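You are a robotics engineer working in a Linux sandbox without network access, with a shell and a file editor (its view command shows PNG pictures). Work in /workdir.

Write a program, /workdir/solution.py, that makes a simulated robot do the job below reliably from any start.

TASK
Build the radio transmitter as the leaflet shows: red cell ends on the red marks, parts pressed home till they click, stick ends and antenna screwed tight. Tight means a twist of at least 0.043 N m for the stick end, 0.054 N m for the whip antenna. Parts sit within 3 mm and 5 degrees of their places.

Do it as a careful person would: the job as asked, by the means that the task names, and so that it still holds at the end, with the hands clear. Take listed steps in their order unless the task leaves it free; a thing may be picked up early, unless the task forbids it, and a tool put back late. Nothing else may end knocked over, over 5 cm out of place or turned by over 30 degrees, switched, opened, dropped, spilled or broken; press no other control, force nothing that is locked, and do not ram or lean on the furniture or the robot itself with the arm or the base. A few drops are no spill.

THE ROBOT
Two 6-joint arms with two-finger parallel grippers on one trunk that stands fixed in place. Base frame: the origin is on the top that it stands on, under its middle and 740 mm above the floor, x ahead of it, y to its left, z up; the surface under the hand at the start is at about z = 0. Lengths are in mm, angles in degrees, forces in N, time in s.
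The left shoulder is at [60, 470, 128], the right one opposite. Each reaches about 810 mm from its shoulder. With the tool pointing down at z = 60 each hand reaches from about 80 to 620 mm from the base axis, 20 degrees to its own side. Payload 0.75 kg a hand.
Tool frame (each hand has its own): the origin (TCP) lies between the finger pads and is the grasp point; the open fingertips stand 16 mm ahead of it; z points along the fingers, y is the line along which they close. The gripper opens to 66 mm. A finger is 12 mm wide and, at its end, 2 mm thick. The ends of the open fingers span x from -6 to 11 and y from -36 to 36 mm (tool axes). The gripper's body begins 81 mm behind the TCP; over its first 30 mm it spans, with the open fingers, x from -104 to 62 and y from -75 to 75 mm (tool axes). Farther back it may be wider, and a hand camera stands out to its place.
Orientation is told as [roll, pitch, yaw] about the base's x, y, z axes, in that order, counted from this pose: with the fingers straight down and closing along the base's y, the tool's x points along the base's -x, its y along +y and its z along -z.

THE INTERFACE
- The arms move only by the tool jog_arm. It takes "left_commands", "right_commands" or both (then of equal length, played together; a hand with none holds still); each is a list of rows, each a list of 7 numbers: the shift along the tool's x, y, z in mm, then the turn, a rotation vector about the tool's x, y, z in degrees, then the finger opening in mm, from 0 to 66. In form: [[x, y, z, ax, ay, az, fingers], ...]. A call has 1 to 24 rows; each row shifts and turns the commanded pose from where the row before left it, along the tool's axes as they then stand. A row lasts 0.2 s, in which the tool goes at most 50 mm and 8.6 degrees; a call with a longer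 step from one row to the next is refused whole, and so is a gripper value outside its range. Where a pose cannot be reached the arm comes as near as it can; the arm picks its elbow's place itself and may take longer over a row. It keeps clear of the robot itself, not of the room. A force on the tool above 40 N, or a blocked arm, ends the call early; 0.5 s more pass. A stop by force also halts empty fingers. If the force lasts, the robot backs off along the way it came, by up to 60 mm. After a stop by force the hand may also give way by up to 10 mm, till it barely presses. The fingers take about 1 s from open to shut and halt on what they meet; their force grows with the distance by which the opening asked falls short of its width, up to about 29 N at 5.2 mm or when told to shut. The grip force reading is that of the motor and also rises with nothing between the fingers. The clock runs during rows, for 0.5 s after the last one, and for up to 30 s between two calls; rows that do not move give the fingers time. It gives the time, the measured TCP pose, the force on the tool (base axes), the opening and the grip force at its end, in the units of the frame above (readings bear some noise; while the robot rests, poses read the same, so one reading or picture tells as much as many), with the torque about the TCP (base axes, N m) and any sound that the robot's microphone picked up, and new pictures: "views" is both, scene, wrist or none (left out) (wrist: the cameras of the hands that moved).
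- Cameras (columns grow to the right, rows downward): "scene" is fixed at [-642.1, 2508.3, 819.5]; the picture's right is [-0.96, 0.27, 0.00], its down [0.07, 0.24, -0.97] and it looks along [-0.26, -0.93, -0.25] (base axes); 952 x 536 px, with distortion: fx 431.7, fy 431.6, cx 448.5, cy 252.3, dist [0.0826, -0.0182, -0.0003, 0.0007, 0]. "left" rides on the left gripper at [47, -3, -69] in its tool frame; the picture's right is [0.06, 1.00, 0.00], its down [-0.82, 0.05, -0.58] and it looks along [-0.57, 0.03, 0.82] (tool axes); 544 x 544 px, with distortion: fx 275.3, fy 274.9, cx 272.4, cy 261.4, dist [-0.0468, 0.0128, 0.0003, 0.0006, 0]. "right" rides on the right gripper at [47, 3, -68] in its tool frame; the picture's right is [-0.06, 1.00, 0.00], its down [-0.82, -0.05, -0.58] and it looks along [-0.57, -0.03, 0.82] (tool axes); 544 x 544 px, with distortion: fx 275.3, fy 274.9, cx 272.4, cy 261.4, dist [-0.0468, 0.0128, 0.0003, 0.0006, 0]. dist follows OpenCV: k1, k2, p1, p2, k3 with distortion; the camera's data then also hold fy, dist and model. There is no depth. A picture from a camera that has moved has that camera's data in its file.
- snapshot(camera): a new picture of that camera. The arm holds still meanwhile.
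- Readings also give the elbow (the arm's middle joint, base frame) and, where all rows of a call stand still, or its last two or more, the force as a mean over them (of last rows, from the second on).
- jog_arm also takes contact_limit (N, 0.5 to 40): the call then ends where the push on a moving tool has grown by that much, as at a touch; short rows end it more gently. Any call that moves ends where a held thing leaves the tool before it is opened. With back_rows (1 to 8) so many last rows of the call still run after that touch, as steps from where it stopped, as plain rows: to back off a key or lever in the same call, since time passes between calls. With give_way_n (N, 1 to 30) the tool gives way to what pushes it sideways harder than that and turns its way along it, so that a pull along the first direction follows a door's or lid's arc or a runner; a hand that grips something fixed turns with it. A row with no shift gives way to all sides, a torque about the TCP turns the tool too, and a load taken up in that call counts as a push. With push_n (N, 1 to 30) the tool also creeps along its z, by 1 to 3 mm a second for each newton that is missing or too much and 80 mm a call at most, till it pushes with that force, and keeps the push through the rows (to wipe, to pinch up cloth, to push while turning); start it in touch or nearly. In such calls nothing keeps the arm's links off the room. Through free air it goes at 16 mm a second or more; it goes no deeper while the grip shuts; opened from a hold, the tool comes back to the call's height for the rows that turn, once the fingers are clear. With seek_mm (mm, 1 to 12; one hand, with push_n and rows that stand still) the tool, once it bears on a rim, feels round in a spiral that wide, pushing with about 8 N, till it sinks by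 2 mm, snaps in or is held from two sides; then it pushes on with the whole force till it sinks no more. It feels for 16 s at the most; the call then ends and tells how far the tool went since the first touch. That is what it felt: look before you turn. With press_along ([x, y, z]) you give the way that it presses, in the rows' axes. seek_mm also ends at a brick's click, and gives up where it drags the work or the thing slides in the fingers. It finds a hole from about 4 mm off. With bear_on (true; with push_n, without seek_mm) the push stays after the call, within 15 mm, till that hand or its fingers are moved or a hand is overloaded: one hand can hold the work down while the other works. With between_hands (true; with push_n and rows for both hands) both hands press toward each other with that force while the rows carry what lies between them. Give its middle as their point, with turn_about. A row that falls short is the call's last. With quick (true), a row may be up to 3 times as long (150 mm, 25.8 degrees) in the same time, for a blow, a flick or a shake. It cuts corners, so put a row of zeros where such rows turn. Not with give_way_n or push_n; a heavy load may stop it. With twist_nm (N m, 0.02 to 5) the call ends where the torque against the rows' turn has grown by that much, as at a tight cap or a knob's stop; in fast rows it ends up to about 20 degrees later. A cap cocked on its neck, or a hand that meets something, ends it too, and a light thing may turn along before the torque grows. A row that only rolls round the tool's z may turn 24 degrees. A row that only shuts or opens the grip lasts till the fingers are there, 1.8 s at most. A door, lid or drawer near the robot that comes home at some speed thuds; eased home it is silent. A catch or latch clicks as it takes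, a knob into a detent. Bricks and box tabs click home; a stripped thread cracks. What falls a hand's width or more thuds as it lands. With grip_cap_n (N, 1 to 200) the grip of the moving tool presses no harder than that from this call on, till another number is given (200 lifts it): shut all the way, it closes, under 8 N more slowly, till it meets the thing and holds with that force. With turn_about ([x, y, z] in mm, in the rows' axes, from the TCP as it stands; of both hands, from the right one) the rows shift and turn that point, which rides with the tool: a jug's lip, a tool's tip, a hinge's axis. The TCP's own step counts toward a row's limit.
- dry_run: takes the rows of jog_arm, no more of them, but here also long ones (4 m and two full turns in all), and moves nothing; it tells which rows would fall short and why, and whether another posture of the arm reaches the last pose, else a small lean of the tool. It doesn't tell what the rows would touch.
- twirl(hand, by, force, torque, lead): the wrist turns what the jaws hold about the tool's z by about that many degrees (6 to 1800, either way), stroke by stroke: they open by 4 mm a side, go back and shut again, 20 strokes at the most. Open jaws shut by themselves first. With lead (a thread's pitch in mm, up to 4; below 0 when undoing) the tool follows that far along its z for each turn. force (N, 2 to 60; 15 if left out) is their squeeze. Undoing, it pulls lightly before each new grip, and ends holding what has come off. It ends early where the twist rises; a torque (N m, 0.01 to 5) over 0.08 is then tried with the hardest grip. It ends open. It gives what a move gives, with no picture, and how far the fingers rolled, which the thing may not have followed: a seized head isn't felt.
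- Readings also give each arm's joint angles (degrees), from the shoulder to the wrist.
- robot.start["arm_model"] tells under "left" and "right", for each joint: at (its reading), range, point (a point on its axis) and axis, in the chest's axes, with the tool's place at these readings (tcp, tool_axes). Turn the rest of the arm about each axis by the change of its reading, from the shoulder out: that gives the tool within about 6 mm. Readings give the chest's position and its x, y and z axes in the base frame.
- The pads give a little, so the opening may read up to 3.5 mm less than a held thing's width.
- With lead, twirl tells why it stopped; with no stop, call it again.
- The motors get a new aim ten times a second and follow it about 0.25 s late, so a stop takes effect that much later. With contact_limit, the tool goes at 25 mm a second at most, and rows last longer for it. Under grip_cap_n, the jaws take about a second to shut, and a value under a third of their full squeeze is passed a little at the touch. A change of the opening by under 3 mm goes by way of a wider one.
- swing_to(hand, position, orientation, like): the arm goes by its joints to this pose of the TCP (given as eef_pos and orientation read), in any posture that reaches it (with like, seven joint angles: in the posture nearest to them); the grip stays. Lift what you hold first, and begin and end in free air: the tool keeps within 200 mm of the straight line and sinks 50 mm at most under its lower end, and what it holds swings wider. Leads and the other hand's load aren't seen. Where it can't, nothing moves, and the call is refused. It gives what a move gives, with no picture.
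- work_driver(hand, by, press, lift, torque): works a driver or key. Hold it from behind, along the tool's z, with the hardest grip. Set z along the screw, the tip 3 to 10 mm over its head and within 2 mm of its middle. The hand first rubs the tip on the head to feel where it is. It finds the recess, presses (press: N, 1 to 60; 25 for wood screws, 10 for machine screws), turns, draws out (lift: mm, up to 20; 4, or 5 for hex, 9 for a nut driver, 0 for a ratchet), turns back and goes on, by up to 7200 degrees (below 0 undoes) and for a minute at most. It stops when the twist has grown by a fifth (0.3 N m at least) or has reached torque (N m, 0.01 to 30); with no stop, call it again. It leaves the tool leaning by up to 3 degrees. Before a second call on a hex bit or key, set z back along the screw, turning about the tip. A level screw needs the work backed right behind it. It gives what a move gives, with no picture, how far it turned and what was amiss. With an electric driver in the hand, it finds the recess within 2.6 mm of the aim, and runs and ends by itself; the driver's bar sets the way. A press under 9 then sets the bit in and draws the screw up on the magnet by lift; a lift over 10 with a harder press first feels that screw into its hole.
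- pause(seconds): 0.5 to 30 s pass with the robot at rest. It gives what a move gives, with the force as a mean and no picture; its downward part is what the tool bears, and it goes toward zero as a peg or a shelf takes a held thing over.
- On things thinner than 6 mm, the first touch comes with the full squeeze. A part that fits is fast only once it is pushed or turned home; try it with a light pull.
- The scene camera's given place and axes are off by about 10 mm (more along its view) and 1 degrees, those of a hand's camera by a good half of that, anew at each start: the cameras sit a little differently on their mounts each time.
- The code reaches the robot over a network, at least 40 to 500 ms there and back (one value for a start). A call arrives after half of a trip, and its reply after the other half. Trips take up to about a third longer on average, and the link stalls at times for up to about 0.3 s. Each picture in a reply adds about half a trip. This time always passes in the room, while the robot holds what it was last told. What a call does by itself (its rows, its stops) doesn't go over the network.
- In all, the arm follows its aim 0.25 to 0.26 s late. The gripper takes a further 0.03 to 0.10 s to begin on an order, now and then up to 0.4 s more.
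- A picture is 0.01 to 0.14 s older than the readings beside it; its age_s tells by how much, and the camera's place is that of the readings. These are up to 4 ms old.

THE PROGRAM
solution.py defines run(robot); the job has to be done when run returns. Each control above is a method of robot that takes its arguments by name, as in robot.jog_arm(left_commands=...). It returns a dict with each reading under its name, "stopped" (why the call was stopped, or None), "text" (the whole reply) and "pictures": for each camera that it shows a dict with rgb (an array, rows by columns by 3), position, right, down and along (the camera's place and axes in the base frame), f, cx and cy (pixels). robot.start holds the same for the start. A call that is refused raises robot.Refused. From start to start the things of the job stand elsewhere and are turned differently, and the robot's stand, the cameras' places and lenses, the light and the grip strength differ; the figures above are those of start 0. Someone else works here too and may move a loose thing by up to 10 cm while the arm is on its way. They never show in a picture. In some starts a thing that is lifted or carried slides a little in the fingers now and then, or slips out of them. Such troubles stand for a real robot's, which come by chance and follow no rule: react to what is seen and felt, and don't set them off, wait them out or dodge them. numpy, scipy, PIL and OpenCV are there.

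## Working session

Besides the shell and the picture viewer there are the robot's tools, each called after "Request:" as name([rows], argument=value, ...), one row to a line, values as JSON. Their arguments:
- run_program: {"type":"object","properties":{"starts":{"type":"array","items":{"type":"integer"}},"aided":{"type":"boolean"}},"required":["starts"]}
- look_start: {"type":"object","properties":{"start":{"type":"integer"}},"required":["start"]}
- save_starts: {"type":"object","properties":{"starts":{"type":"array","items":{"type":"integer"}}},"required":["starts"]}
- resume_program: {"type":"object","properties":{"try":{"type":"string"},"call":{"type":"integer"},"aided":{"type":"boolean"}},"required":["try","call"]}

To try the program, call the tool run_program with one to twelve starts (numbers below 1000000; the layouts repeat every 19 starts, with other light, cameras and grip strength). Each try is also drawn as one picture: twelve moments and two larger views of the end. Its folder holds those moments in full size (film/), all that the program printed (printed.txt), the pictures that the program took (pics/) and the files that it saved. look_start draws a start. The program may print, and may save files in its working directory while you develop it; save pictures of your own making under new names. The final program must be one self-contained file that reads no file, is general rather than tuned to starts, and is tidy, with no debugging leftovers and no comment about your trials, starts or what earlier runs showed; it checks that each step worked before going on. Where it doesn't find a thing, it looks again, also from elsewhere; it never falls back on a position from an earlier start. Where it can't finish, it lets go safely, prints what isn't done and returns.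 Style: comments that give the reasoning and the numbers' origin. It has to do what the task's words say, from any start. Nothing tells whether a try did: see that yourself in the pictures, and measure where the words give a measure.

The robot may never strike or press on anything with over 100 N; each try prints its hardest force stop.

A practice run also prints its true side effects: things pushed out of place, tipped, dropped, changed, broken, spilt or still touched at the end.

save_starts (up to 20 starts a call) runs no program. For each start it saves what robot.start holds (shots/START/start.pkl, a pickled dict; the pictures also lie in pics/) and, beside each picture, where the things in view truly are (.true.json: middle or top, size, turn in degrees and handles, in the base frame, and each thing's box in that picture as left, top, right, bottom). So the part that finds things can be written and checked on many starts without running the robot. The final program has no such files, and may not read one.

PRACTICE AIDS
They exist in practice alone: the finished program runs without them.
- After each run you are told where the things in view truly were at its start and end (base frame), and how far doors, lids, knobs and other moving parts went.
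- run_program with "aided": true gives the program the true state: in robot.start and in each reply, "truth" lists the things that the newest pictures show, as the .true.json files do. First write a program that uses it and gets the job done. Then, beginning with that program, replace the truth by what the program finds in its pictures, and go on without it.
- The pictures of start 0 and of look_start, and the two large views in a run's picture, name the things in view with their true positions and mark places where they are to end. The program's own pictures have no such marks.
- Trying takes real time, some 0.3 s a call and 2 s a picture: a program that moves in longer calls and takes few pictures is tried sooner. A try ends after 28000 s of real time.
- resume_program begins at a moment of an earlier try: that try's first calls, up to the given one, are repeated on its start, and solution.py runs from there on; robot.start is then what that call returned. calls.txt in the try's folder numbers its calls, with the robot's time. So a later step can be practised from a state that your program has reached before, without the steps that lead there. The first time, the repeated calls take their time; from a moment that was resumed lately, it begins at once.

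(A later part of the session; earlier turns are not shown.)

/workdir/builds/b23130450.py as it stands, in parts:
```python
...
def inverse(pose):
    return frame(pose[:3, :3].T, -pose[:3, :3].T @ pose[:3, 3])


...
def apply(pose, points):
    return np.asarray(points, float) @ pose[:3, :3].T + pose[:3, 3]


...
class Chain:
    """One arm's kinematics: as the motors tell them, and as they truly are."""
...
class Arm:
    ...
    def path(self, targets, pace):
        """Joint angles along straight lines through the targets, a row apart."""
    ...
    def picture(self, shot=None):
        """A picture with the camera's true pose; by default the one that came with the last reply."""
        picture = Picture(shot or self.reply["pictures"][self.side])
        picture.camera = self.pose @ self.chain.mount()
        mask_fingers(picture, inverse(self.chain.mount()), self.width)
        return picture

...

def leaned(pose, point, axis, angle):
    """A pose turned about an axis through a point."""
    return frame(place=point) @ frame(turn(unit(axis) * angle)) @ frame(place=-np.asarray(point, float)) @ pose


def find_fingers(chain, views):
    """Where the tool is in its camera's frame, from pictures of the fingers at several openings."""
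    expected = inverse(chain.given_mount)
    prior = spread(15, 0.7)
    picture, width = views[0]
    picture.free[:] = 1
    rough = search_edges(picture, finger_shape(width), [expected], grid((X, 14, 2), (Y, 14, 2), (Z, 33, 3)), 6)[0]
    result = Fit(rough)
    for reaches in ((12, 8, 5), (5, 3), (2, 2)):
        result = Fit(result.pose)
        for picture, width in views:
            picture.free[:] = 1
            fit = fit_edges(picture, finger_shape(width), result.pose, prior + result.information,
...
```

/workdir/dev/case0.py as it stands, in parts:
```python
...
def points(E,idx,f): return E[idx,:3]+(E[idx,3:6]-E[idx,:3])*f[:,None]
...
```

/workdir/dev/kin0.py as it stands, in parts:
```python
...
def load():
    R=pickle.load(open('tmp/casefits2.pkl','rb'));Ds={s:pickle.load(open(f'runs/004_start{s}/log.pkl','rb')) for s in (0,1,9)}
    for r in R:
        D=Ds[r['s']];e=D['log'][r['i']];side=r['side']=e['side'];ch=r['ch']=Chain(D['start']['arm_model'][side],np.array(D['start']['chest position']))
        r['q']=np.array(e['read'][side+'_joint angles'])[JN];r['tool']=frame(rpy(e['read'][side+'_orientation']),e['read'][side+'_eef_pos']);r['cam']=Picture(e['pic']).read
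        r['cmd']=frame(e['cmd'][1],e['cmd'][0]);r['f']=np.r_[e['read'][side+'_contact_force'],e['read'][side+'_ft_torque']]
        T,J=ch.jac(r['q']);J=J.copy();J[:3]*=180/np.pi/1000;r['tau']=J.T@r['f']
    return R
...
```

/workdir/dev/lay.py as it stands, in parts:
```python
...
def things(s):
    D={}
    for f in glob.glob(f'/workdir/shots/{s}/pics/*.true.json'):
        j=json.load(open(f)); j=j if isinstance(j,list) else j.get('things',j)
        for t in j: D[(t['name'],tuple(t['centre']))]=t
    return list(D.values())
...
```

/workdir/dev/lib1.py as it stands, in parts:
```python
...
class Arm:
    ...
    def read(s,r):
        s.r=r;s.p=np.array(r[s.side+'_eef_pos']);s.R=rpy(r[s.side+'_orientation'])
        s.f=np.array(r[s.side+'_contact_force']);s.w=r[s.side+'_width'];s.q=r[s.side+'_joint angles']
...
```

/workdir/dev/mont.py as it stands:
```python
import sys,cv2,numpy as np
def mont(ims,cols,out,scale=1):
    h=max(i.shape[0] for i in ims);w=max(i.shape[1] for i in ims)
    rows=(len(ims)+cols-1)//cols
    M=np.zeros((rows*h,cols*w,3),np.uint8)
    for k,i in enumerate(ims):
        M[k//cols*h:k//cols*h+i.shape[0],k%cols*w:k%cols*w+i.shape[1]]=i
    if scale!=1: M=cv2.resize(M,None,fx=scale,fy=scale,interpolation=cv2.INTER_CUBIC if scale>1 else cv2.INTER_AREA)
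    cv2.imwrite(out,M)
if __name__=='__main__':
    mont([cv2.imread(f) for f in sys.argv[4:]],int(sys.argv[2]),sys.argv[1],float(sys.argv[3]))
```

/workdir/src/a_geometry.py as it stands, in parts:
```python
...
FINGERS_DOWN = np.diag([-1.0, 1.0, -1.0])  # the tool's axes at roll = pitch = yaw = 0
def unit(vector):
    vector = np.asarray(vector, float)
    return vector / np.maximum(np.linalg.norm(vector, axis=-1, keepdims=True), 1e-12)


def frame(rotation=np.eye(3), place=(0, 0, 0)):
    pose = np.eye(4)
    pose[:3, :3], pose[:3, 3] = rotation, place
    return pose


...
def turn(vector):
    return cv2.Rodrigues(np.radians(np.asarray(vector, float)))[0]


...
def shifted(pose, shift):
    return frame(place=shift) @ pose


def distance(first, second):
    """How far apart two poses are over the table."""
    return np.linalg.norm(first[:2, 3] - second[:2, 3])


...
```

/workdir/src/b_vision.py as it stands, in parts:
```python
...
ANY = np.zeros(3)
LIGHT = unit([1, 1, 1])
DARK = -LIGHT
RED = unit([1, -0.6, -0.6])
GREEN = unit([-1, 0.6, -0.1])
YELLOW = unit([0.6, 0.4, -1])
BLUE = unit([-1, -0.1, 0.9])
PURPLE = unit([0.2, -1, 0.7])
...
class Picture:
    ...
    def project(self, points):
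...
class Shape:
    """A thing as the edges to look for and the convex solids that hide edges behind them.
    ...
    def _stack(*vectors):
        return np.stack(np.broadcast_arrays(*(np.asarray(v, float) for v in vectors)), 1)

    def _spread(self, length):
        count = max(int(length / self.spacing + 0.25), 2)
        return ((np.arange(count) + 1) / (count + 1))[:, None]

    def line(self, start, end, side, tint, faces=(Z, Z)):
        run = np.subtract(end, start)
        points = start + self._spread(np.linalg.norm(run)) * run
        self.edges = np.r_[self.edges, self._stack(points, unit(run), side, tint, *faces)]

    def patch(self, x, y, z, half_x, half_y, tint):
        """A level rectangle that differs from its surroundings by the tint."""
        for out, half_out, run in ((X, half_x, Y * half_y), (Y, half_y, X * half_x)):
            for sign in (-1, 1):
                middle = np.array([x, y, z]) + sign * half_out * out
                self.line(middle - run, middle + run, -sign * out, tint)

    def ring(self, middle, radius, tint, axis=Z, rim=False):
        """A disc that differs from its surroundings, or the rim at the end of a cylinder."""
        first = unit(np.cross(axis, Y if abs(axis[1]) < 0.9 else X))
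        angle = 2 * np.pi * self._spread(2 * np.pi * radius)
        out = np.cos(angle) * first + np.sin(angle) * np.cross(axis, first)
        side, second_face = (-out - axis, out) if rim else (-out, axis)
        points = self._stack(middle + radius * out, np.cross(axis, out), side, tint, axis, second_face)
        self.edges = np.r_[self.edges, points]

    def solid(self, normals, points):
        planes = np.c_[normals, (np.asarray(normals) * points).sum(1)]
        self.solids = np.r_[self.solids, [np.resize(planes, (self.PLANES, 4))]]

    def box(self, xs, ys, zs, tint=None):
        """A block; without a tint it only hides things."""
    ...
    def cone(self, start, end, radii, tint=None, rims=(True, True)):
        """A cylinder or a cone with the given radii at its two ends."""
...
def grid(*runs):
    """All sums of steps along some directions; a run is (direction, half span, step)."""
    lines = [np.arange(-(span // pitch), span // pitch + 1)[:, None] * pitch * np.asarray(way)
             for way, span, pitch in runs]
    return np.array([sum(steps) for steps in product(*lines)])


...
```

View /workdir/start0/pics/000_left.png

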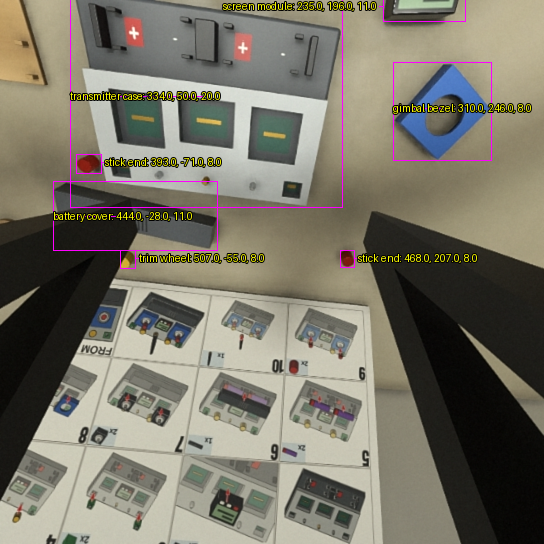

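View /workdir/start0/pics/000_right.png

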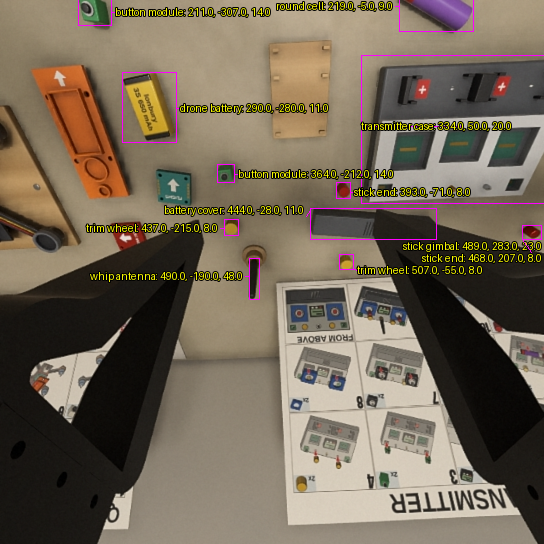

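```bash
cd /workdir; for d in runs/004* runs/005*; do echo $d; ls -l --time-style=full-iso $d | awk '{print $7,$9}' | sort | sed -n '2,3p;$p'; head -c 300 $d/printed.txt; done; python dev/lay.py; cat runs/013_start0/calls.txt | tail -3
```

```text
runs/004_start0
00:00:00.000000000 calls.txt
00:00:00.000000000 film.png
12:06:02.698268966 film
right cmd [ 316.3 -161.3  250. ] [-0.4  0.4  0.1] got [ 316.5 -160.8  251.2] [-0.4, 0.4, 0.0] f [2.3 1.8 2.6] w 65.9 stop None t 1.0 real 0.8
right cmd [ 250. -330.  250.] [0. 0. 0.] got [ 253.1 -326.5  248.7] [0.2, 0.0, -0.2] f [2.2 2.3 1.6] w 65.9 stop None t 2.8 real 1.1
left cmd [300. 230. 230.]runs/004_start1
00:00:00.000000000 calls.txt
00:00:00.000000000 film.png
12:06:10.338269288 film
right cmd [ 368.4 -197.2  250. ] [-0.4  0.6  0.1] got [ 367.4 -198.7  250. ] [-0.4, 0.5, 0.1] f [-3.8 -2.9 -3.4] w 65.9 stop None t 1.0 real 0.9
right cmd [ 250. -330.  250.] [0. 0. 0.] got [ 252.7 -327.4  248.9] [0.2, 0.0, 0.1] f [3.1 2.9 1. ] w 65.9 stop None t 2.8 real 1.3
left cmd [300. 230. 230runs/004_start9
00:00:00.000000000 calls.txt
00:00:00.000000000 film.png
12:06:03.862269015 film
right cmd [ 316.2 -161.   250. ] [-0.5  0.4  0.1] got [ 317.5 -160.   245.5] [-1.1, 0.9, 0.1] f [3.7 3.5 2.3] w 66.0 stop None t 1.0 real 0.9
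right cmd [ 250. -330.  250.] [0. 0. 0.] got [ 251.8 -328.5  249.4] [0.3, -0.2, 0.1] f [1.8 2.9 1.6] w 66.0 stop None t 2.8 real 1.2
left cmd [300. 230. 230.]runs/005_start0
00:00:00.000000000 calls.txt
00:00:00.000000000 film.png
12:17:39.690298364 film
runs/005_start3
00:00:00.000000000 calls.txt
00:00:00.000000000 film.png
12:18:15.370299869 film
0 case [334.0, 50.0] -90.0 scr:505/590 but:473/681,596/550 whe:500/650,566/579 cel:442/604,512/530 cov:477/567 gim:461/642,554/544 ant:532/614
     scr:325/688 but:791/222,746/398 whe:689/609,781/455 cel:501/442,500/491 cov:628/585 gim:467/866 bez:335/758,379/563 end:485/790,635/519 ant:787/513
1 case [314.0, 13.0] -95.0 scr:526/548 but:496/638,617/500 whe:522/606,587/531 cel:463/567,532/491 cov:497/529 gim:483/601,575/499 ant:554/568
     scr:331/620 but:669/513,802/462 whe:358/694,891/556 cel:634/349,728/386 cov:606/632 gim:443/722,289/822 bez:487/467,201/781 end:397/656 ant:787/513
2 case [334.0, 50.0] -90.0 scr:505/590 but:473/681,596/550 whe:500/650,566/579 cel:442/604,512/530 cov:477/567 gim:461/642,554/544 ant:532/614
     scr:442/899 but:724/524,682/452 whe:712/358 cel:611/394 cov:586/669 gim:340/804,434/784 bez:315/927 end:644/557,674/511 ant:787/513
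3 case [353.0, 31.0] -90.0 scr:531/583 but:500/674,622/546 whe:526/644,592/575 cel:468/594,538/522 cov:502/557 gim:488/634,580/538 ant:559/609
     scr:325/648 but:703/557,660/567 whe:604/388,550/418 cel:694/492,730/425 cov:590/675 gim:415/573,367/692 bez:437/799,218/750 end:807/452,516/491 ant:787/513
4 case [344.0, 76.0] -91.0 scr:489/618 but:463/709,580/575 whe:488/677,551/605 cel:425/632,493/559 cov:458/595 gim:449/670,537/571 ant:519/641
     scr:560/702 but:318/649,686/559 whe:651/616,515/444 cel:716/264,718/369 cov:344/871 gim:402/596,371/740 bez:439/792,218/733 end:744/528,480/489 ant:787/513
5 case [324.0, 51.0] -100.0 scr:499/585 but:482/674,589/530 whe:504/640,562/562 cel:433/611,496/533 cov:464/572 gim:463/640,544/534 ant:532/601
     scr:488/796 but:683/587,516/468 whe:761/434,880/635 cel:698/313,517/434 cov:558/666 gim:404/753,398/564 bez:195/811,279/707 end:563/418,681/522 ant:787/513
6 case [351.0, 53.0] -89.0 scr:512/601 but:481/692,603/564 whe:508/662,573/592 cel:449/612,518/540 cov:483/576 gim:469/652,561/556 ant:540/627
     scr:242/804 but:656/469,422/546 whe:459/504,653/580 cel:672/372 cov:518/760 gim:376/714,321/808 bez:315/650,209/937 end:644/644 ant:746/542
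7 case [271.0, 158.0] -94.0 scr:380/664 but:359/752,471/604 whe:382/717,443/638 cel:316/691,383/612 cov:349/652 gim:341/719,428/611 ant:411/677
     scr:416/819 but:533/570,603/680 whe:693/521,593/381 cel:659/487,370/570 cov:517/720 gim:147/879,233/981 bez:253/709,377/998 end:471/660,822/610 ant:706/573
8 case [324.0, 63.0] -89.0 scr:488/597 but:455/688,579/556 whe:482/657,549/585 cel:426/611,497/537 cov:461/574 gim:444/649,538/550 ant:515/621
     scr:301/757 but:722/580 whe:380/589,693/357 cel:895/550,692/543 cov:533/725 gim:533/421,336/611 bez:287/857,396/842 end:676/504,770/434 ant:787/513
9 case [334.0, 0.0] -90.0 scr:547/547 but:510/638,638/510 whe:538/607,607/538 cel:486/558,558/486 cov:521/521 gim:502/598,598/502 ant:572/572
     scr:481/852 but:784/289,508/487 whe:708/424,930/545 cel:802/395,621/345 cov:673/580 gim:386/655,458/493 bez:418/748,249/844 end:733/214,757/374 ant:830/487
10 case [349.0, 23.0] -91.0 scr:535/574 but:505/665,626/536 whe:531/634,597/565 cel:472/586,542/513 cov:507/549 gim:493/625,585/529 ant:563/599
     scr:501/887 but:749/578,485/459 whe:487/732,520/475 cel:537/430,748/276 cov:640/631 gim:754/495,342/721 bez:296/668,393/771 end:690/521,851/532 ant:830/487
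11 case [415.0, 52.0] -128.0 scr:554/630 but:591/708,620/552 whe:594/672,610/588 cel:494/675,512/596 cov:501/636 gim:550/686,572/574 ant:600/630
     scr:381/648 but:692/477,722/259 whe:372/730,710/419 cel:599/397,711/334 cov:519/463 gim:376/823,434/528 bez:320/935 end:775/452,727/493 ant:787/513
12 case [323.0, 109.0] -91.0 scr:450/638 but:426/728,541/591 whe:450/696,512/622 cel:386/656,454/581 cov:419/618 gim:410/691,498/589 ant:480/659
     scr: but:662/432 whe:441/843,819/582 cel:603/549 cov:589/665 gim:383/894 bez:283/836,217/935 end:354/760,566/635 ant:746/542
13 case [334.0, 0.0] -90.0 scr:547/547 but:510/638,638/510 whe:538/607,607/538 cel:486/558,558/486 cov:521/521 gim:502/598,598/502 ant:572/572
     scr:486/760 but:574/665,811/433 whe:962/492,779/250 cel:676/443,594/354 cov:730/533 gim:382/597,452/516 bez:425/696,350/761 end:550/646 ant:830/487
14 case [377.0, 77.0] -82.0 scr:508/636 but:473/726,599/610 whe:500/698,568/635 cel:446/637,518/571 cov:482/604 gim:463/683,558/596 ant:534/666
     scr:468/828 but:704/525,638/630 whe:407/758,820/511 cel:565/414,696/431 cov:441/551 gim:304/905,305/689 bez:215/853,220/755 end:615/661,846/643 ant:746/542
15 case [199.0, 58.0] -158.0 scr:441/540 but:490/557,498/457 whe:487/532,492/477 cel:386/607,392/563 cov:387/584 gim:445/573,451/505 ant:488/504
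     scr:207/760 but:622/541,581/587 whe:721/464,725/549 cel:697/328,855/527 cov:578/684 gim:297/699,397/738 bez:343/720,416/845 end:682/445,649/311 ant:787/513
16 case [237.0, 7.0] 13.0 scr:489/514 but:437/519,461/597 whe:438/534,451/576 cel:539/447,549/494 cov:542/469 gim:480/489,496/549 ant:442/554
     scr:415/931 but:735/493 whe:739/360,703/330 cel:403/693,640/328 cov:584/554 gim:294/716,681/551 bez:411/805,180/834 end:512/737,810/451 ant:787/513
17 case [352.0, -13.0] -96.0 scr:568/545 but:542/636,658/503 whe:567/604,630/532 cel:504/560,570/485 cov:537/522 gim:527/597,615/498 ant:598/568
     scr:428/881 but:736/450,625/675 whe:421/576,769/395 cel:455/515,602/362 cov:605/634 gim:362/724,416/800 bez:324/619,496/758 end:791/521,705/434 ant:830/487
18 case [288.0, 20.0] 179.0 scr:510/534 but:589/531,523/462 whe:571/512,535/474 cel:484/600,443/570 cov:463/584 gim:541/556,490/510 ant:552/492
     scr:459/791 but:720/504,675/495 whe:575/606,646/316 cel:627/401 cov:572/682 gim:374/696,388/836 bez:331/897,286/664 end:671/545,821/470 ant:787/513
159 290.4 s jog_arm
160 291.8 s jog_arm
161 292.5 s jog_arm
```

```bash
cd /workdir/dev; cat > gaps.py <<'E'
from lay import *
import cv2
def poly(t):
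    a=np.radians(t['yaw']);R=np.array([[np.cos(a),-np.sin(a)],[np.sin(a),np.cos(a)]]);w,h=t['size'][:2]
    u=np.linspace(-.5,.5,60)[:,None];P=np.r_[np.c_[u*w,u*0+h/2],np.c_[u*w,u*0-h/2],np.c_[u*0+w/2,u*h],np.c_[u*0-w/2,u*h]]
    return P@R.T+t['centre'][:2]
for s in range(19):
    T=things(s);o=[]
    for i,a in enumerate(T):
        for b in T[:i]:
            d=np.linalg.norm(poly(a)[:,None]-poly(b)[None],axis=2).min();o.append((round(d),a['name'].split()[-1],b['name'].split()[-1]))
    print(s,len(T),sorted(o)[:5], 'min r',min(round(np.linalg.norm(poly(a),axis=1).min()) for a in T))
E
python gaps.py; python - <<'E'
import sys;sys.path.insert(0,'/workdir/dev')
from core import *
st=pickle.load(open('/workdir/shots/0/start.pkl','rb'))
for s in('left','right'):
    c=Chain(st,s);print(c.points,c.axes,c.ranges,apply(inverse(c.tool_at_home),c.points[4]))
E
```

```text
0 16 [(17, 'end', 'case'), (22, 'cover', 'end'), (25, 'cover', 'case'), (26, 'cell', 'case'), (30, 'bezel', 'module')] min r 77
1 16 [(25, 'end', 'wheel'), (26, 'end', 'case'), (32, 'module', 'case'), (34, 'antenna', 'module'), (34, 'cover', 'module')] min r 110
2 16 [(23, 'end', 'case'), (31, 'end', 'end'), (36, 'controller', 'battery'), (37, 'cover', 'end'), (39, 'camera', 'controller')] min r 242
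3 16 [(22, 'module', 'module'), (25, 'module', 'case'), (29, 'cell', 'module'), (30, 'gimbal', 'case'), (33, 'end', 'case')] min r 177
4 16 [(19, 'gimbal', 'case'), (24, 'gimbal', 'case'), (29, 'antenna', 'end'), (29, 'wheel', 'end'), (32, 'bezel', 'gimbal')] min r 152
5 16 [(25, 'module', 'case'), (29, 'cell', 'module'), (30, 'cover', 'case'), (34, 'cover', 'module'), (34, 'module', 'end')] min r 111
6 16 [(19, 'leaflet', 'cover'), (23, 'gimbal', 'case'), (23, 'module', 'wheel'), (25, 'cover', 'case'), (27, 'wheel', 'case')] min r 159
7 16 [(16, 'cover', 'module'), (25, 'cover', 'module'), (25, 'end', 'case'), (27, 'bezel', 'case'), (30, 'module', 'case')] min r 117
8 16 [(26, 'cell', 'end'), (29, 'wheel', 'gimbal'), (31, 'cell', 'module'), (41, 'bezel', 'bezel'), (43, 'bezel', 'module')] min r 127
9 16 [(29, 'end', 'cell'), (30, 'gimbal', 'case'), (33, 'module', 'case'), (41, 'end', 'wheel'), (51, 'cover', 'case')] min r 109
10 16 [(28, 'cover', 'end'), (31, 'antenna', 'end'), (32, 'end', 'case'), (33, 'bezel', 'gimbal'), (33, 'end', 'gimbal')] min r 98
11 16 [(26, 'battery', 'cell'), (26, 'end', 'module'), (30, 'cover', 'case'), (38, 'wheel', 'module'), (41, 'cover', 'gimbal')] min r 125
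12 16 [(17, 'cover', 'end'), (30, 'end', 'case'), (33, 'cover', 'cell'), (33, 'deck', 'controller'), (34, 'end', 'case')] min r 254
13 16 [(15, 'end', 'module'), (18, 'end', 'case'), (23, 'bezel', 'bezel'), (23, 'cell', 'case'), (27, 'antenna', 'cover')] min r 156
14 16 [(17, 'module', 'end'), (21, 'module', 'case'), (28, 'antenna', 'module'), (28, 'bezel', 'gimbal'), (30, 'end', 'case')] min r 182
15 16 [(19, 'bezel', 'gimbal'), (25, 'bezel', 'gimbal'), (29, 'bezel', 'case'), (30, 'antenna', 'cell'), (33, 'wheel', 'end')] min r 111
16 16 [(21, 'cover', 'case'), (30, 'battery', 'wheel'), (33, 'cover', 'gimbal'), (38, 'antenna', 'module'), (38, 'module', 'gimbal')] min r 138
17 16 [(20, 'cover', 'case'), (21, 'cover', 'module'), (23, 'end', 'module'), (28, 'module', 'gimbal'), (31, 'bezel', 'gimbal')] min r 143
18 16 [(23, 'wheel', 'case'), (25, 'cover', 'wheel'), (31, 'module', 'end'), (31, 'module', 'module'), (33, 'bezel', 'gimbal')] min r 191
[[ 60.1 470.1  79.9]
 [ 60.1 470.1 127.9]
 [159.5 339.9 386.2]
 [280.1 181.7 407. ]
 [340.5 102.6 417.4]
 [339.5 104.  312.6]] [[ 0.    0.   -1.  ]
 [ 0.8   0.61  0.  ]
 [ 0.8   0.61  0.  ]
 [-0.6   0.79 -0.1 ]
 [ 0.8   0.61  0.  ]
 [ 0.01 -0.01  1.  ]] [[-175.  175.]
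 [-104.   70.]
 [   2.  178.]
 [-175.  175.]
 [-105.  126.]
 [-175.  175.]] [  -0.14   -0.08 -199.82]
[[  60.1 -469.9   79.9]
 [  60.1 -469.9  127.9]
 [ 127.7 -388.5  414.9]
 [ 254.2 -236.1  442.7]
 [ 317.5 -159.9  456.6]
 [ 316.7 -160.7  351.8]] [[ 0.    0.    1.  ]
 [-0.77  0.64  0.  ]
 [-0.77  0.64  0.  ]
 [ 0.63  0.76  0.14]
 [-0.77  0.64  0.  ]
 [-0.01 -0.01 -1.  ]] [[-175.  175.]
 [-104.   70.]
 [   2.  178.]
 [-175.  175.]
 [-105.  126.]
 [-175.  175.]] [  -0.06    0.04 -199.81]
```

```bash
cd /workdir/dev; python - <<'E'
from lay import *
from collections import defaultdict
d=defaultdict(list)
for s in range(19):
    for t in things(s):
        d[t['name']].append((s,t['centre'],t['size'],t['yaw'],t['tilt']))
for k,v in d.items():
    C=np.array([x[1] for x in v]);print(k,len(v),v[0][2],C.min(0),C.max(0),set(x[4] for x in v))
print(d.get('leaflet'));print([ (k,v) for k,v in d.items() if 'leaf' in k])
E
cat ../runs/013_start0/printed.txt | tail -30 | cut -c1-250
python - <<'E'
import cv2,numpy as np,sys
sys.path.insert(0,'/workdir/dev')
from mont import mont
ims=[cv2.resize(cv2.imread(f'/workdir/shots/{s}/pics/000_{k}.png')[:400],None,fx=.5,fy=.5,interpolation=cv2.INTER_AREA) for s in (1,2,4,6,7,11,12,15,16,18) for k in('right','left')]
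mont(ims,4,'/workdir/tmp/a.png')
im=cv2.imread('/workdir/shots/0/pics/000_scene.png');cv2.imwrite('/workdir/tmp/b.png',cv2.resize(im[190:350,330:560],None,fx=4,fy=4,interpolation=cv2.INTER_CUBIC))
E
```

```text
transmitter case 19 [190.0, 136.0, 40.0] [199. -13.  20.] [415. 158.  20.] {0}
stick gimbal 36 [40.0, 40.0, 46.0] [ 118. -172.   23.] [489. 483.  23.] {0}
screen module 18 [44.0, 34.0, 21.0] [132.  95.  11.] [526. 370.  11.] {0}
gimbal bezel 36 [52.0, 52.0, 16.0] [ 98. -10.   8.] [459. 455.   8.] {0}
stick end 35 [14.0, 14.0, 16.0] [ 112. -262.    8.] [625. 241.   8.] {0}
button module 35 [16.0, 14.0, 27.0] [ 108. -307.   14.] [521. 170.  14.] {0}
trim wheel 37 [17.0, 17.0, 15.0] [ 158. -364.    8.] [634. 275.   8.] {0}
round cell 34 [65.0, 17.0, 17.0] [  77. -265.    9.] [571. 169.  14.] {0, 6}
battery cover 19 [161.0, 29.0, 22.0] [ 203. -133.   11.] [489. 341.  11.] {0}
whip antenna 19 [14.0, 14.0, 85.0] [ 490. -240.   48.] [490. -90.  48.] {0}
drone battery 8 [28.0, 58.0, 22.0] [ 290. -280.   11.] [ 290. -230.   11.] {0}
flight controller 3 [40.0, 40.0, 8.0] [ 380. -280.    4.] [ 380. -230.    4.] {0}
nose camera 2 [19.0, 27.0, 21.0] [ 457. -282.   11.] [ 457. -232.   11.] {0}
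transmitter leaflet 1 [420.0, 193.0, 265.0] [632. 173. 133.] [632. 173. 133.] {0}
top deck 1 [50.0, 134.0, 11.0] [ 316. -310.   16.] [ 316. -310.   16.] {0}
propeller tube 1 [36.0, 36.0, 85.0] [297. 425.  43.] [297. 425.  43.] {0}
None
[('transmitter leaflet', [(6, [632.0, 173.0, 133.0], [420.0, 193.0, 265.0], -89.0, 0)])]
```

View /workdir/tmp/a.png

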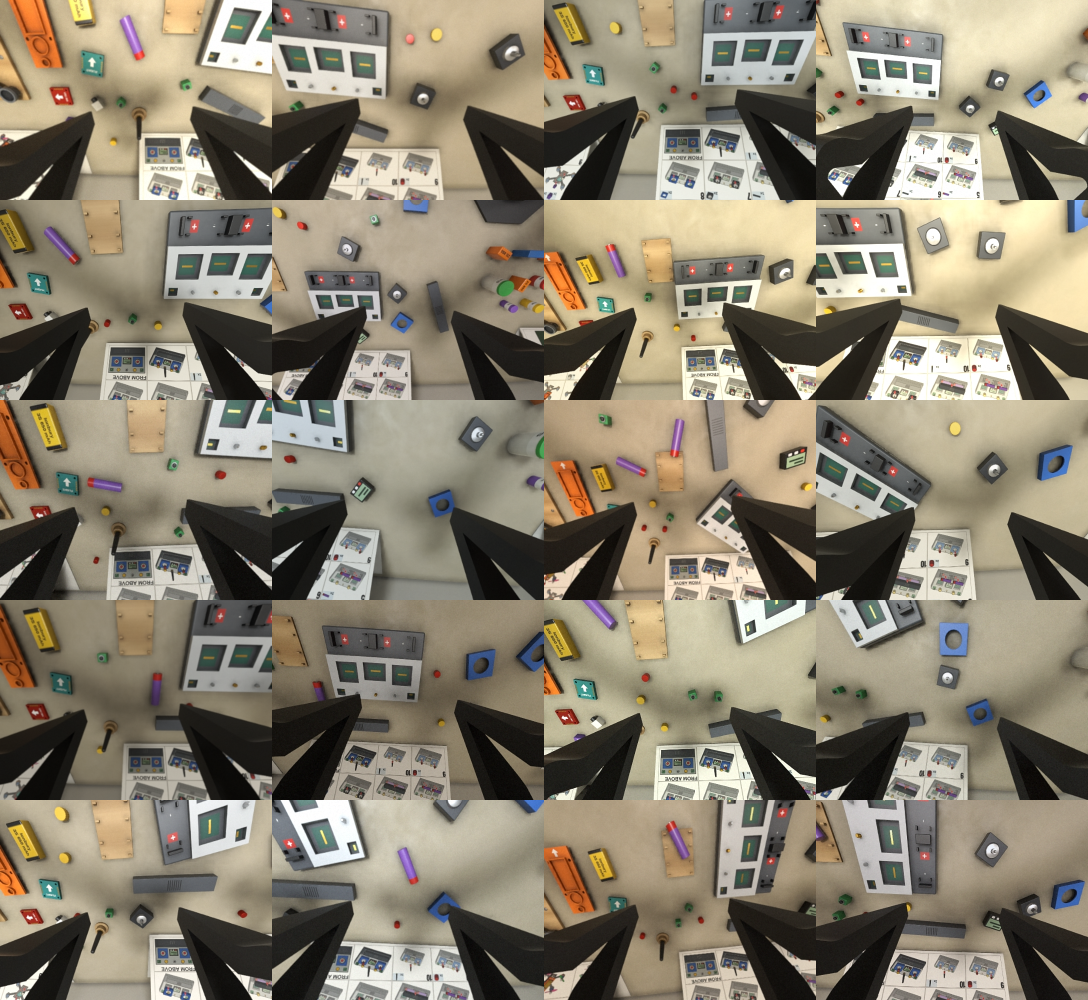

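View /workdir/tmp/b.png

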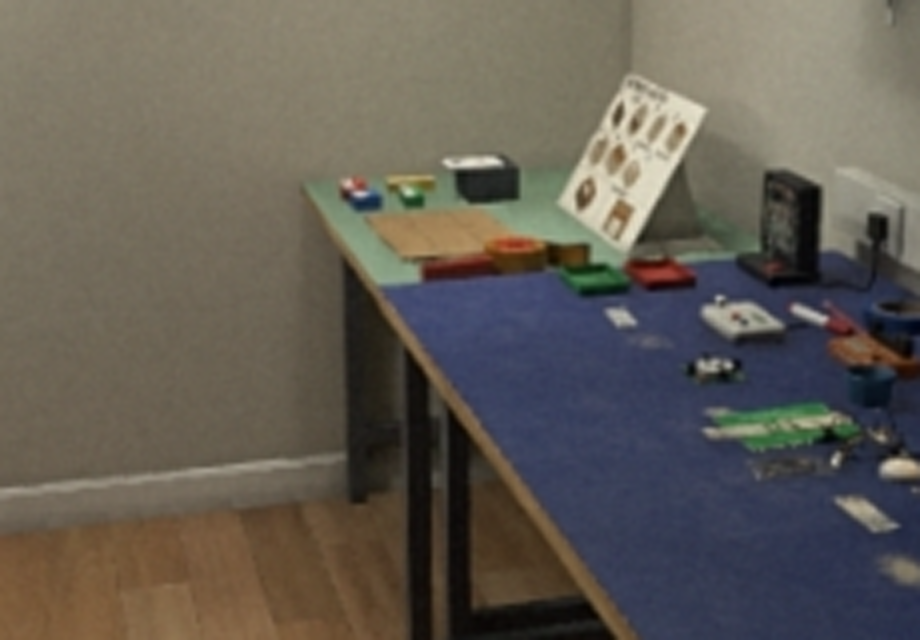

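```bash
cd /workdir/dev; python - <<'E'
import cv2,numpy as np,sys
from core import *
im=cv2.imread('/workdir/shots/0/pics/000_scene.png');a=cv2.resize(im[200:350,90:290],None,fx=3,fy=3,interpolation=cv2.INTER_CUBIC)
fs=sorted(glob.glob('/workdir/runs/004_start0/*.png'))+sorted(glob.glob('/workdir/runs/004_start0/pics/*.png'));print(fs)
b=cv2.resize(cv2.imread('/workdir/runs/013_start0/film/'+sorted(__import__('os').listdir('/workdir/runs/013_start0/film'))[0]),(600,450))
cv2.imwrite('/workdir/tmp/b.png',np.hstack([a,b]))
E
ls ../runs/004_start0 ../runs/005_start0 ../runs/013_start0/film | head -80
```

```text
['/workdir/runs/004_start0/film.png', '/workdir/runs/004_start0/pics/000_left.png', '/workdir/runs/004_start0/pics/000_right.png', '/workdir/runs/004_start0/pics/000_scene.png', '/workdir/runs/004_start0/pics/006_left.png', '/workdir/runs/004_start0/pics/008_left.png', '/workdir/runs/004_start0/pics/010_left.png', '/workdir/runs/004_start0/pics/013_left.png', '/workdir/runs/004_start0/pics/020_left.png', '/workdir/runs/004_start0/pics/025_left.png', '/workdir/runs/004_start0/pics/029_left.png', '/workdir/runs/004_start0/pics/034_left.png', '/workdir/runs/004_start0/pics/038_left.png', '/workdir/runs/004_start0/pics/043_left.png', '/workdir/runs/004_start0/pics/048_left.png', '/workdir/runs/004_start0/pics/052_left.png', '/workdir/runs/004_start0/pics/057_left.png', '/workdir/runs/004_start0/pics/061_left.png', '/workdir/runs/004_start0/pics/066_left.png', '/workdir/runs/004_start0/pics/070_left.png', '/workdir/runs/004_start0/pics/075_left.png', '/workdir/runs/004_start0/pics/080_left.png', '/workdir/runs/004_start0/pics/084_left.png', '/workdir/runs/004_start0/pics/089_left.png', '/workdir/runs/004_start0/pics/094_left.png', '/workdir/runs/004_start0/pics/098_left.png',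 '/workdir/runs/004_start0/pics/103_left.png', '/workdir/runs/004_start0/pics/108_left.png', '/workdir/runs/004_start0/pics/112_left.png', '/workdir/runs/004_start0/pics/117_left.png', '/workdir/runs/004_start0/pics/121_left.png', '/workdir/runs/004_start0/pics/126_left.png', '/workdir/runs/004_start0/pics/130_left.png', '/workdir/runs/004_start0/pics/135_left.png', '/workdir/runs/004_start0/pics/143_right.png', '/workdir/runs/004_start0/pics/146_right.png', '/workdir/runs/004_start0/pics/148_right.png', '/workdir/runs/004_start0/pics/150_right.png', '/workdir/runs/004_start0/pics/155_right.png', '/workdir/runs/004_start0/pics/159_right.png', '/workdir/runs/004_start0/pics/164_right.png', '/workdir/runs/004_start0/pics/168_right.png', '/workdir/runs/004_start0/pics/173_right.png', '/workdir/runs/004_start0/pics/177_right.png', '/workdir/runs/004_start0/pics/182_right.png', '/workdir/runs/004_start0/pics/186_right.png', '/workdir/runs/004_start0/pics/190_right.png', '/workdir/runs/004_start0/pics/195_right.png', '/workdir/runs/004_start0/pics/199_right.png', '/workdir/runs/004_start0/pics/203_right.png', '/workdir/runs/004_start0/pics/208_right.png', '/workdir/runs/004_start0/pics/212_right.png', '/workdir/runs/004_start0/pics/216_right.png', '/workdir/runs/004_start0/pics/221_right.png', '/workdir/runs/004_start0/pics/225_right.png', '/workdir/runs/004_start0/pics/229_right.png', '/workdir/runs/004_start0/pics/234_right.png', '/workdir/runs/004_start0/pics/238_right.png', '/workdir/runs/004_start0/pics/242_right.png', '/workdir/runs/004_start0/pics/247_right.png', '/workdir/runs/004_start0/pics/251_right.png', '/workdir/runs/004_start0/pics/255_right.png', '/workdir/runs/004_start0/pics/260_right.png', '/workdir/runs/004_start0/pics/264_right.png']
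../runs/004_start0:
calls.txt
film
film.png
log.pkl
pics
printed.txt
solution.py

../runs/005_start0:
calls.txt
film
film.png
log.pkl
pics
printed.txt
solution.py
txt.txt

../runs/013_start0/film:
00_136s.png
01_144s.png
02_162s.png
03_171s.png
04_180s.png
05_191s.png
06_214s.png
07_226s.png
08_240s.png
09_254s.png
10_284s.png
11_293s.png
```

View /workdir/tmp/b.png

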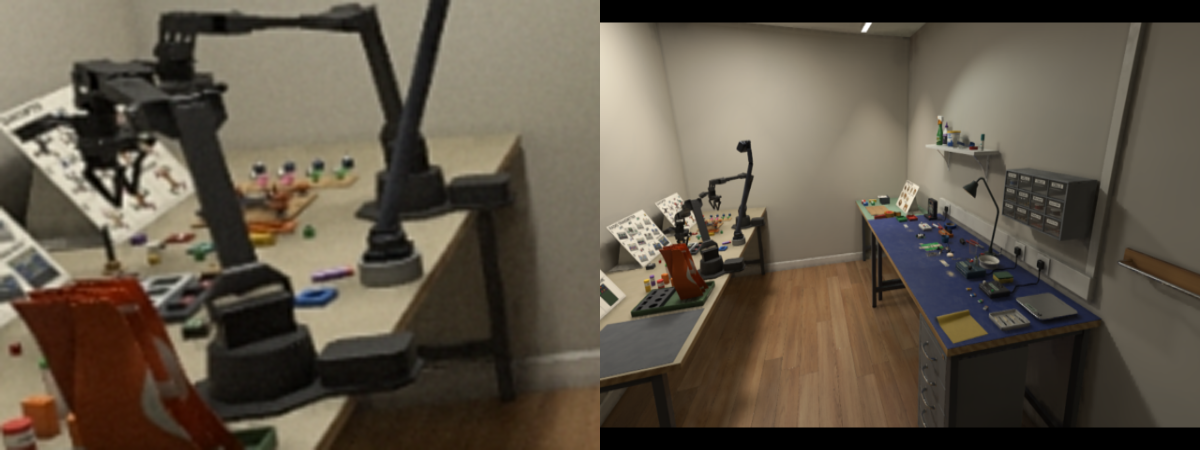

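```bash
cd /workdir; cp -r src dev/src_v1; cat > src/c_shapes.py <<'E'
# ---------------------------------------------------------------- the kit
# Sizes were measured in close pictures of the kit.  A part's origin is the middle of its
# underside.  The case's x runs along its long side, its y toward the row of the antenna.

FLOOR, TIER, DECK = 20.0, 20.4, 30.0  # heights of the pocket floors, the cell tier, the white deck


def case_shape():
    shape = Shape(2.0)
    shape.patch(0, 28.5, DECK, 94, 44.5, LIGHT)
    shape.patch(0, 12, DECK, 22.4, 17.4, DARK)  # the screen's pocket and its gold contact
    shape.patch(0, 12, 20.7, 9.4, 1.7, LIGHT)
    for sign in (-1, 1):
        shape.patch(sign * 56, 16, DECK, 20.4, 20.4, DARK)  # a gimbal's pocket and contact
        shape.patch(sign * 56, 16, 20.7, 9.4, 1.7, LIGHT)
        shape.patch(sign * 78, 59, DECK, 8.4, 7.4, DARK)  # a button's pocket
        shape.patch(sign * 40 + 15, -42, TIER, 6.15, 8.15, RED)  # a cell's red mark
        shape.box((sign * 22.4, sign * 35.6), (-16, 73), (FLOOR, DECK))
        shape.box((sign * 76.4, sign * 94), (-16, 51), (FLOOR, DECK))
        shape.box((sign * 73, sign * 77), (-53.2, -30.8), (TIER, 33.5))
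    shape.box((-94, 94), (-16, -5.4), (FLOOR, DECK))
    shape.box((-69, 69), (36.4, 73), (FLOOR, DECK))
    shape.box((-7, 7), (-53.2, -30.8), (TIER, 33.5))
    return shape


def block_shape(half_x, half_y, height, tint, spacing=1.0):
    shape = Shape(spacing)
    shape.box((-half_x, half_x), (-half_y, half_y), (0, height), tint)
    return shape


def turned_shape(heights, radii, tint, rims=(True, True)):
    shape = Shape(0.7)
    shape.cone(Z * heights[0], Z * heights[1], radii, tint, rims)
    return shape


def screen_shape():
    shape = block_shape(21.75, 16.8, 20.1, DARK)
    shape.patch(0, 3.2, 20.5, 18.6, 10.65, LIGHT)
    for x, tint in ((-12.4, RED), (0, LIGHT), (12.4, LIGHT)):
        shape.patch(x, -12.15, 20.5, 3.6, 2.65, tint)
    return shape


def button_shape():
    shape = block_shape(7.7, 6.75, 20.2, GREEN, 0.7)
    shape.cone(Z * 20.2, Z * 26.2, 3.2, DARK, rims=(False, True))
    shape.ring(Z * 22.8, 5.0, -GREEN)
    return shape


def gimbal_shape():
    shape = block_shape(19.9, 19.9, 21, DARK)
    shape.cone(Z * 21, Z * 25.3, 11)
    shape.ring(Z * 25.3, 11, LIGHT)
    shape.cone(Z * 28, Z * 36, 4, ANY, rims=(False, False))
    shape.cone(Z * 36, Z * 46, 2, ANY, rims=(False, False))
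    return shape


def bezel_shape():
    shape = block_shape(25.75, 25.75, 16.3, BLUE)
    shape.ring(Z * 16.3, 15.95, -BLUE)
    return shape


def cell_shape():
    shape, axis = Shape(), Z * 8.8
    shape.cone(axis - 32 * X, axis + 20.3 * X, 8.8, PURPLE, rims=(True, False))
    shape.cone(axis + 20.3 * X, axis + 31.5 * X, 8.8, RED, rims=(False, True))
    shape.band(axis + 20.3 * X, 8.8, unit([0.4, 0, -1]), X)
    return shape


@dataclass(eq=False)
class Kind:
    name: str
    shape: Shape
    size: tuple  # length, width and height, with all that stands out
    symmetry: int  # the turn after which it looks the same; 0 if it is round
    grip: float  # the fingertips' height over its underside: they must clear the case
    sites: list  # where its middle belongs on the case
    rim: float  # the height of its underside where it lands if it is set down beside its place
    seat: float  # the height of its underside when it is home
    twist: float = 0.0  # N m that count as tight, if it is screwed on


def pair(x, y):
    return [(-x, y), (x, y)]


SCREEN = Kind("screen", screen_shape(), (44, 34, 21), 360, 13, [(0, 12)], DECK, FLOOR)
BUTTON = Kind("button", button_shape(), (16, 14, 27), 180, 13, pair(78, 59), DECK, FLOOR)
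WHEEL = Kind("wheel", turned_shape((0, 14.4), 8.45, YELLOW), (17, 17, 15), 0, 4, pair(42, 59), 40, DECK)
CELL = Kind("cell", cell_shape(), (65, 17.5, 17.5), 360, 3.5, pair(40, -42), 33.5, TIER)
COVER = Kind("cover", block_shape(80.8, 14.5, 21.1, DARK, 1.5), (161, 29, 22), 180, 10, [(0, -42)], 38, TIER)
GIMBAL = Kind("gimbal", gimbal_shape(), (40, 40, 46), 90, 13, pair(56, 16), DECK, FLOOR)
BEZEL = Kind("bezel", bezel_shape(), (52, 52, 16), 90, 5, pair(56, 16), 41, DECK)
END = Kind("stick end", turned_shape((0, 14.7), 6.85, RED), (14, 14, 15), 0, 4, pair(56, 16), 66, 56, 0.043)
ANTENNA = Kind("antenna", turned_shape((16, 85), (6.3, 4.1), DARK, (False, True)), (13, 13, 85), 0, 24,
               [(0, 59)], 39, DECK, 0.054)
LEAFLET = [SCREEN, BUTTON, WHEEL, CELL, COVER, GIMBAL, BEZEL, END, ANTENNA]  # its steps, in order
CASE = case_shape()


# ---------------------------------------------------------------- the gripper

OPEN = 66.0
TIP = 16.0  # the fingertips stand this far ahead of the TCP
PAD_MIDDLE = 2.5  # along the tool's x, near the tips


def finger_lines(width):
    """For each finger: its upper outline and its lower inner edge, both from the tip backward."""
    lines = np.array([[(8.0, 2.1, 16), (16.25, 19.8, -25)], [(-1.0, -0.25, 16), (-16.05, 3.95, -25)]])
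    return [(sign, (lines + Y * width / 2) * (1, sign, 1)) for sign in (-1, 1)]


def finger_shape(width):
    shape = Shape(1.5)
    for sign, (upper, lower) in finger_lines(width):
        up, down, tip = upper[1] - upper[0], lower[1] - lower[0], np.array([3.5, sign * (width / 2 - 0.2), 14.9])
        shape.line(upper[0] + 0.06 * up, upper[0] + 0.7 * up, -X - Z, DARK, (X, X))
        shape.line(lower[0] + 0.03 * down, lower[0] + 1.2 * down, sign * Y, DARK, (X, X))
        shape.line(tip + 4.5 * X, tip - 4.5 * X, sign * Y, DARK, (X, X))
    return shape


def mask_fingers(picture, tool, width):
    """Mark what the fingers and their brackets cover; the tool's pose is in the camera's frame."""
    covered = np.zeros_like(picture.free)
    for sign, lines in finger_lines(width):
        outer, inner = (picture.project(apply(tool, np.linspace(a, a + 1.6 * (b - a), 30))) for a, b in lines)
        # The brackets spread sideways from 40 px below the tips.
        shoulder = outer[outer[:, 1] < outer[0, 1] + 40]
        border = picture.centre[0] + sign * 1000
        polygon = np.r_[shoulder, [(border, shoulder[-1, 1]), (border, 1500), (inner[-1, 0], 1500)], inner[::-1]]
        cv2.fillPoly(covered, [polygon.round().astype(np.int32)], 1)
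    picture.free = 1 - cv2.dilate(covered, np.ones((7, 7)))


@lru_cache
def gripper_points(opening):
    """Points on the outside of the fingers, the camera and the gripper's body, in the tool's frame."""
    back = np.array([0, 4, 9, 15, 22, 30, 41, 55, 70, 85])[:, None, None]
    edges = np.array([(-1.4, 0, TIP), (-1.4, 2, TIP), (3.4, 2, TIP), (8.2, 2, TIP), (8.2, 0, TIP)])
    flare = np.array([(-0.36, 0, -1), (-0.36, 0.43, -1), (0, 0.43, -1), (0.2, 0.43, -1), (0.2, 0, -1)])
    finger = (edges + back * flare).reshape(-1, 3) + Y * opening / 2
    camera = (47, 0, -55) + grid((X, 15, 15), (Y, 24, 12))
    body = (-21, 0, -81) + grid((X, 83, 13.8), (Y, 75, 15))
    return np.r_[finger, finger * (1, -1, 1), camera, body]


E
python - <<'E'
import re
p='/workdir/src/b_vision.py';s=open(p).read()
s=s.replace('''    def ring(self, middle, radius, tint, axis=Z, rim=False):
        """A disc that differs from its surroundings, or the rim at the end of a cylinder."""
        first = unit(np.cross(axis, Y if abs(axis[1]) < 0.9 else X))
        angle = 2 * np.pi * self._spread(2 * np.pi * radius)
        out = np.cos(angle) * first + np.sin(angle) * np.cross(axis, first)
        side, second_face = (-out - axis, out) if rim else (-out, axis)
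        points = self._stack(middle + radius * out, np.cross(axis, out), side, tint, axis, second_face)
        self.edges = np.r_[self.edges, points]
''','''    def ring(self, middle, radius, tint, axis=Z, rim=False):
        """A disc that differs from its surroundings, or the rim at the end of a cylinder."""
        out = around(axis, self._spread(2 * np.pi * radius))
        side, second_face = (-out - axis, out) if rim else (-out, axis)
        points = self._stack(middle + radius * out, np.cross(axis, out), side, tint, axis, second_face)
        self.edges = np.r_[self.edges, points]

    def band(self, middle, radius, tint, axis):
        """A line round a cylinder, beyond which its colour changes by the tint."""
        out = around(axis, self._spread(2 * np.pi * radius))
        self.edges = np.r_[self.edges, self._stack(middle + radius * out, np.cross(axis, out), axis, tint, out, out)]
''')
s=s.replace('''        first = unit(np.cross(axis, Y if abs(axis[1]) < 0.9 else X))
        angle = np.linspace(0, 2 * np.pi, self.PLANES - 2, endpoint=False)[:, None]
        out = np.cos(angle) * first + np.sin(angle) * np.cross(axis, first)
''','''        out = around(axis, np.linspace(0, 1, self.PLANES - 2, endpoint=False)[:, None])
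''')
open(p,'w').write(s)
p='/workdir/src/a_geometry.py';s=open(p).read()
s=s.replace('''def distance(first''','''def leaned(pose, point, axis, angle):
    """A pose turned about an axis through a point."""
    return frame(turn(unit(axis) * angle), point) @ shifted(pose, -np.asarray(point, float))


def upright(x, y, z, yaw):
    """The tool pointing straight down; at yaw 0 its camera is behind it and looks along the base's x."""
    return frame(turn(Z * yaw) @ FINGERS_DOWN, (x, y, z))


def around(axis, shares):
    """Directions at right angles to an axis, at a column of shares of a full turn."""
    first = unit(np.cross(axis, Y if abs(axis[1]) < 0.9 else X))
    return np.cos(2 * np.pi * shares) * first + np.sin(2 * np.pi * shares) * np.cross(axis, first)


def distance(first''')
open(p,'w').write(s)
E
grep -n "heard" -r runs/009_start0/log.txt | head; grep -n '\*' runs/009_start0/log.txt | cut -c1-420 | head -20
```

```text
11:[44 29s]    * jog_arm stopped in row 3 (left hand): it sank and bears again, or is held from two sides; the commanded pose is now the measured one ['the left tool went since the first touch: [0.2, -0.3, -4.6]', 'heard: snap', 'stopped in row 3 (left hand): it sank and bears again, or is held from two sides; the commanded pose is now the measured one']
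59:[84 114s]    * jog_arm stopped in row 3 (left hand): it sank and bears again, or is held from two sides; the commanded pose is now the measured one ['the left tool went since the first touch: [-0.2, 0.0, -4.8]', 'heard: snap', 'stopped in row 3 (left hand): it sank and bears again, or is held from two sides; the commanded pose is now the measured one']
11:[44 29s]    * jog_arm stopped in row 3 (left hand): it sank and bears again, or is held from two sides; the commanded pose is now the measured one ['the left tool went since the first touch: [0.2, -0.3, -4.6]', 'heard: snap', 'stopped in row 3 (left hand): it sank and bears again, or is held from two sides; the commanded pose is now the measured one']
35:[64 74s]    * jog_arm stopped in row 3 (left hand): it sank and bears again, or is held from two sides; the commanded pose is now the measured one ['the left tool went since the first touch: [-6.5, 0.4, -9.3]', 'stopped in row 3 (left hand): it sank and bears again, or is held from two sides; the commanded pose is now the measured one']
59:[84 114s]    * jog_arm stopped in row 3 (left hand): it sank and bears again, or is held from two sides; the commanded pose is now the measured one ['the left tool went since the first touch: [-0.2, 0.0, -4.8]', 'heard: snap', 'stopped in row 3 (left hand): it sank and bears again, or is held from two sides; the commanded pose is now the measured one']
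```

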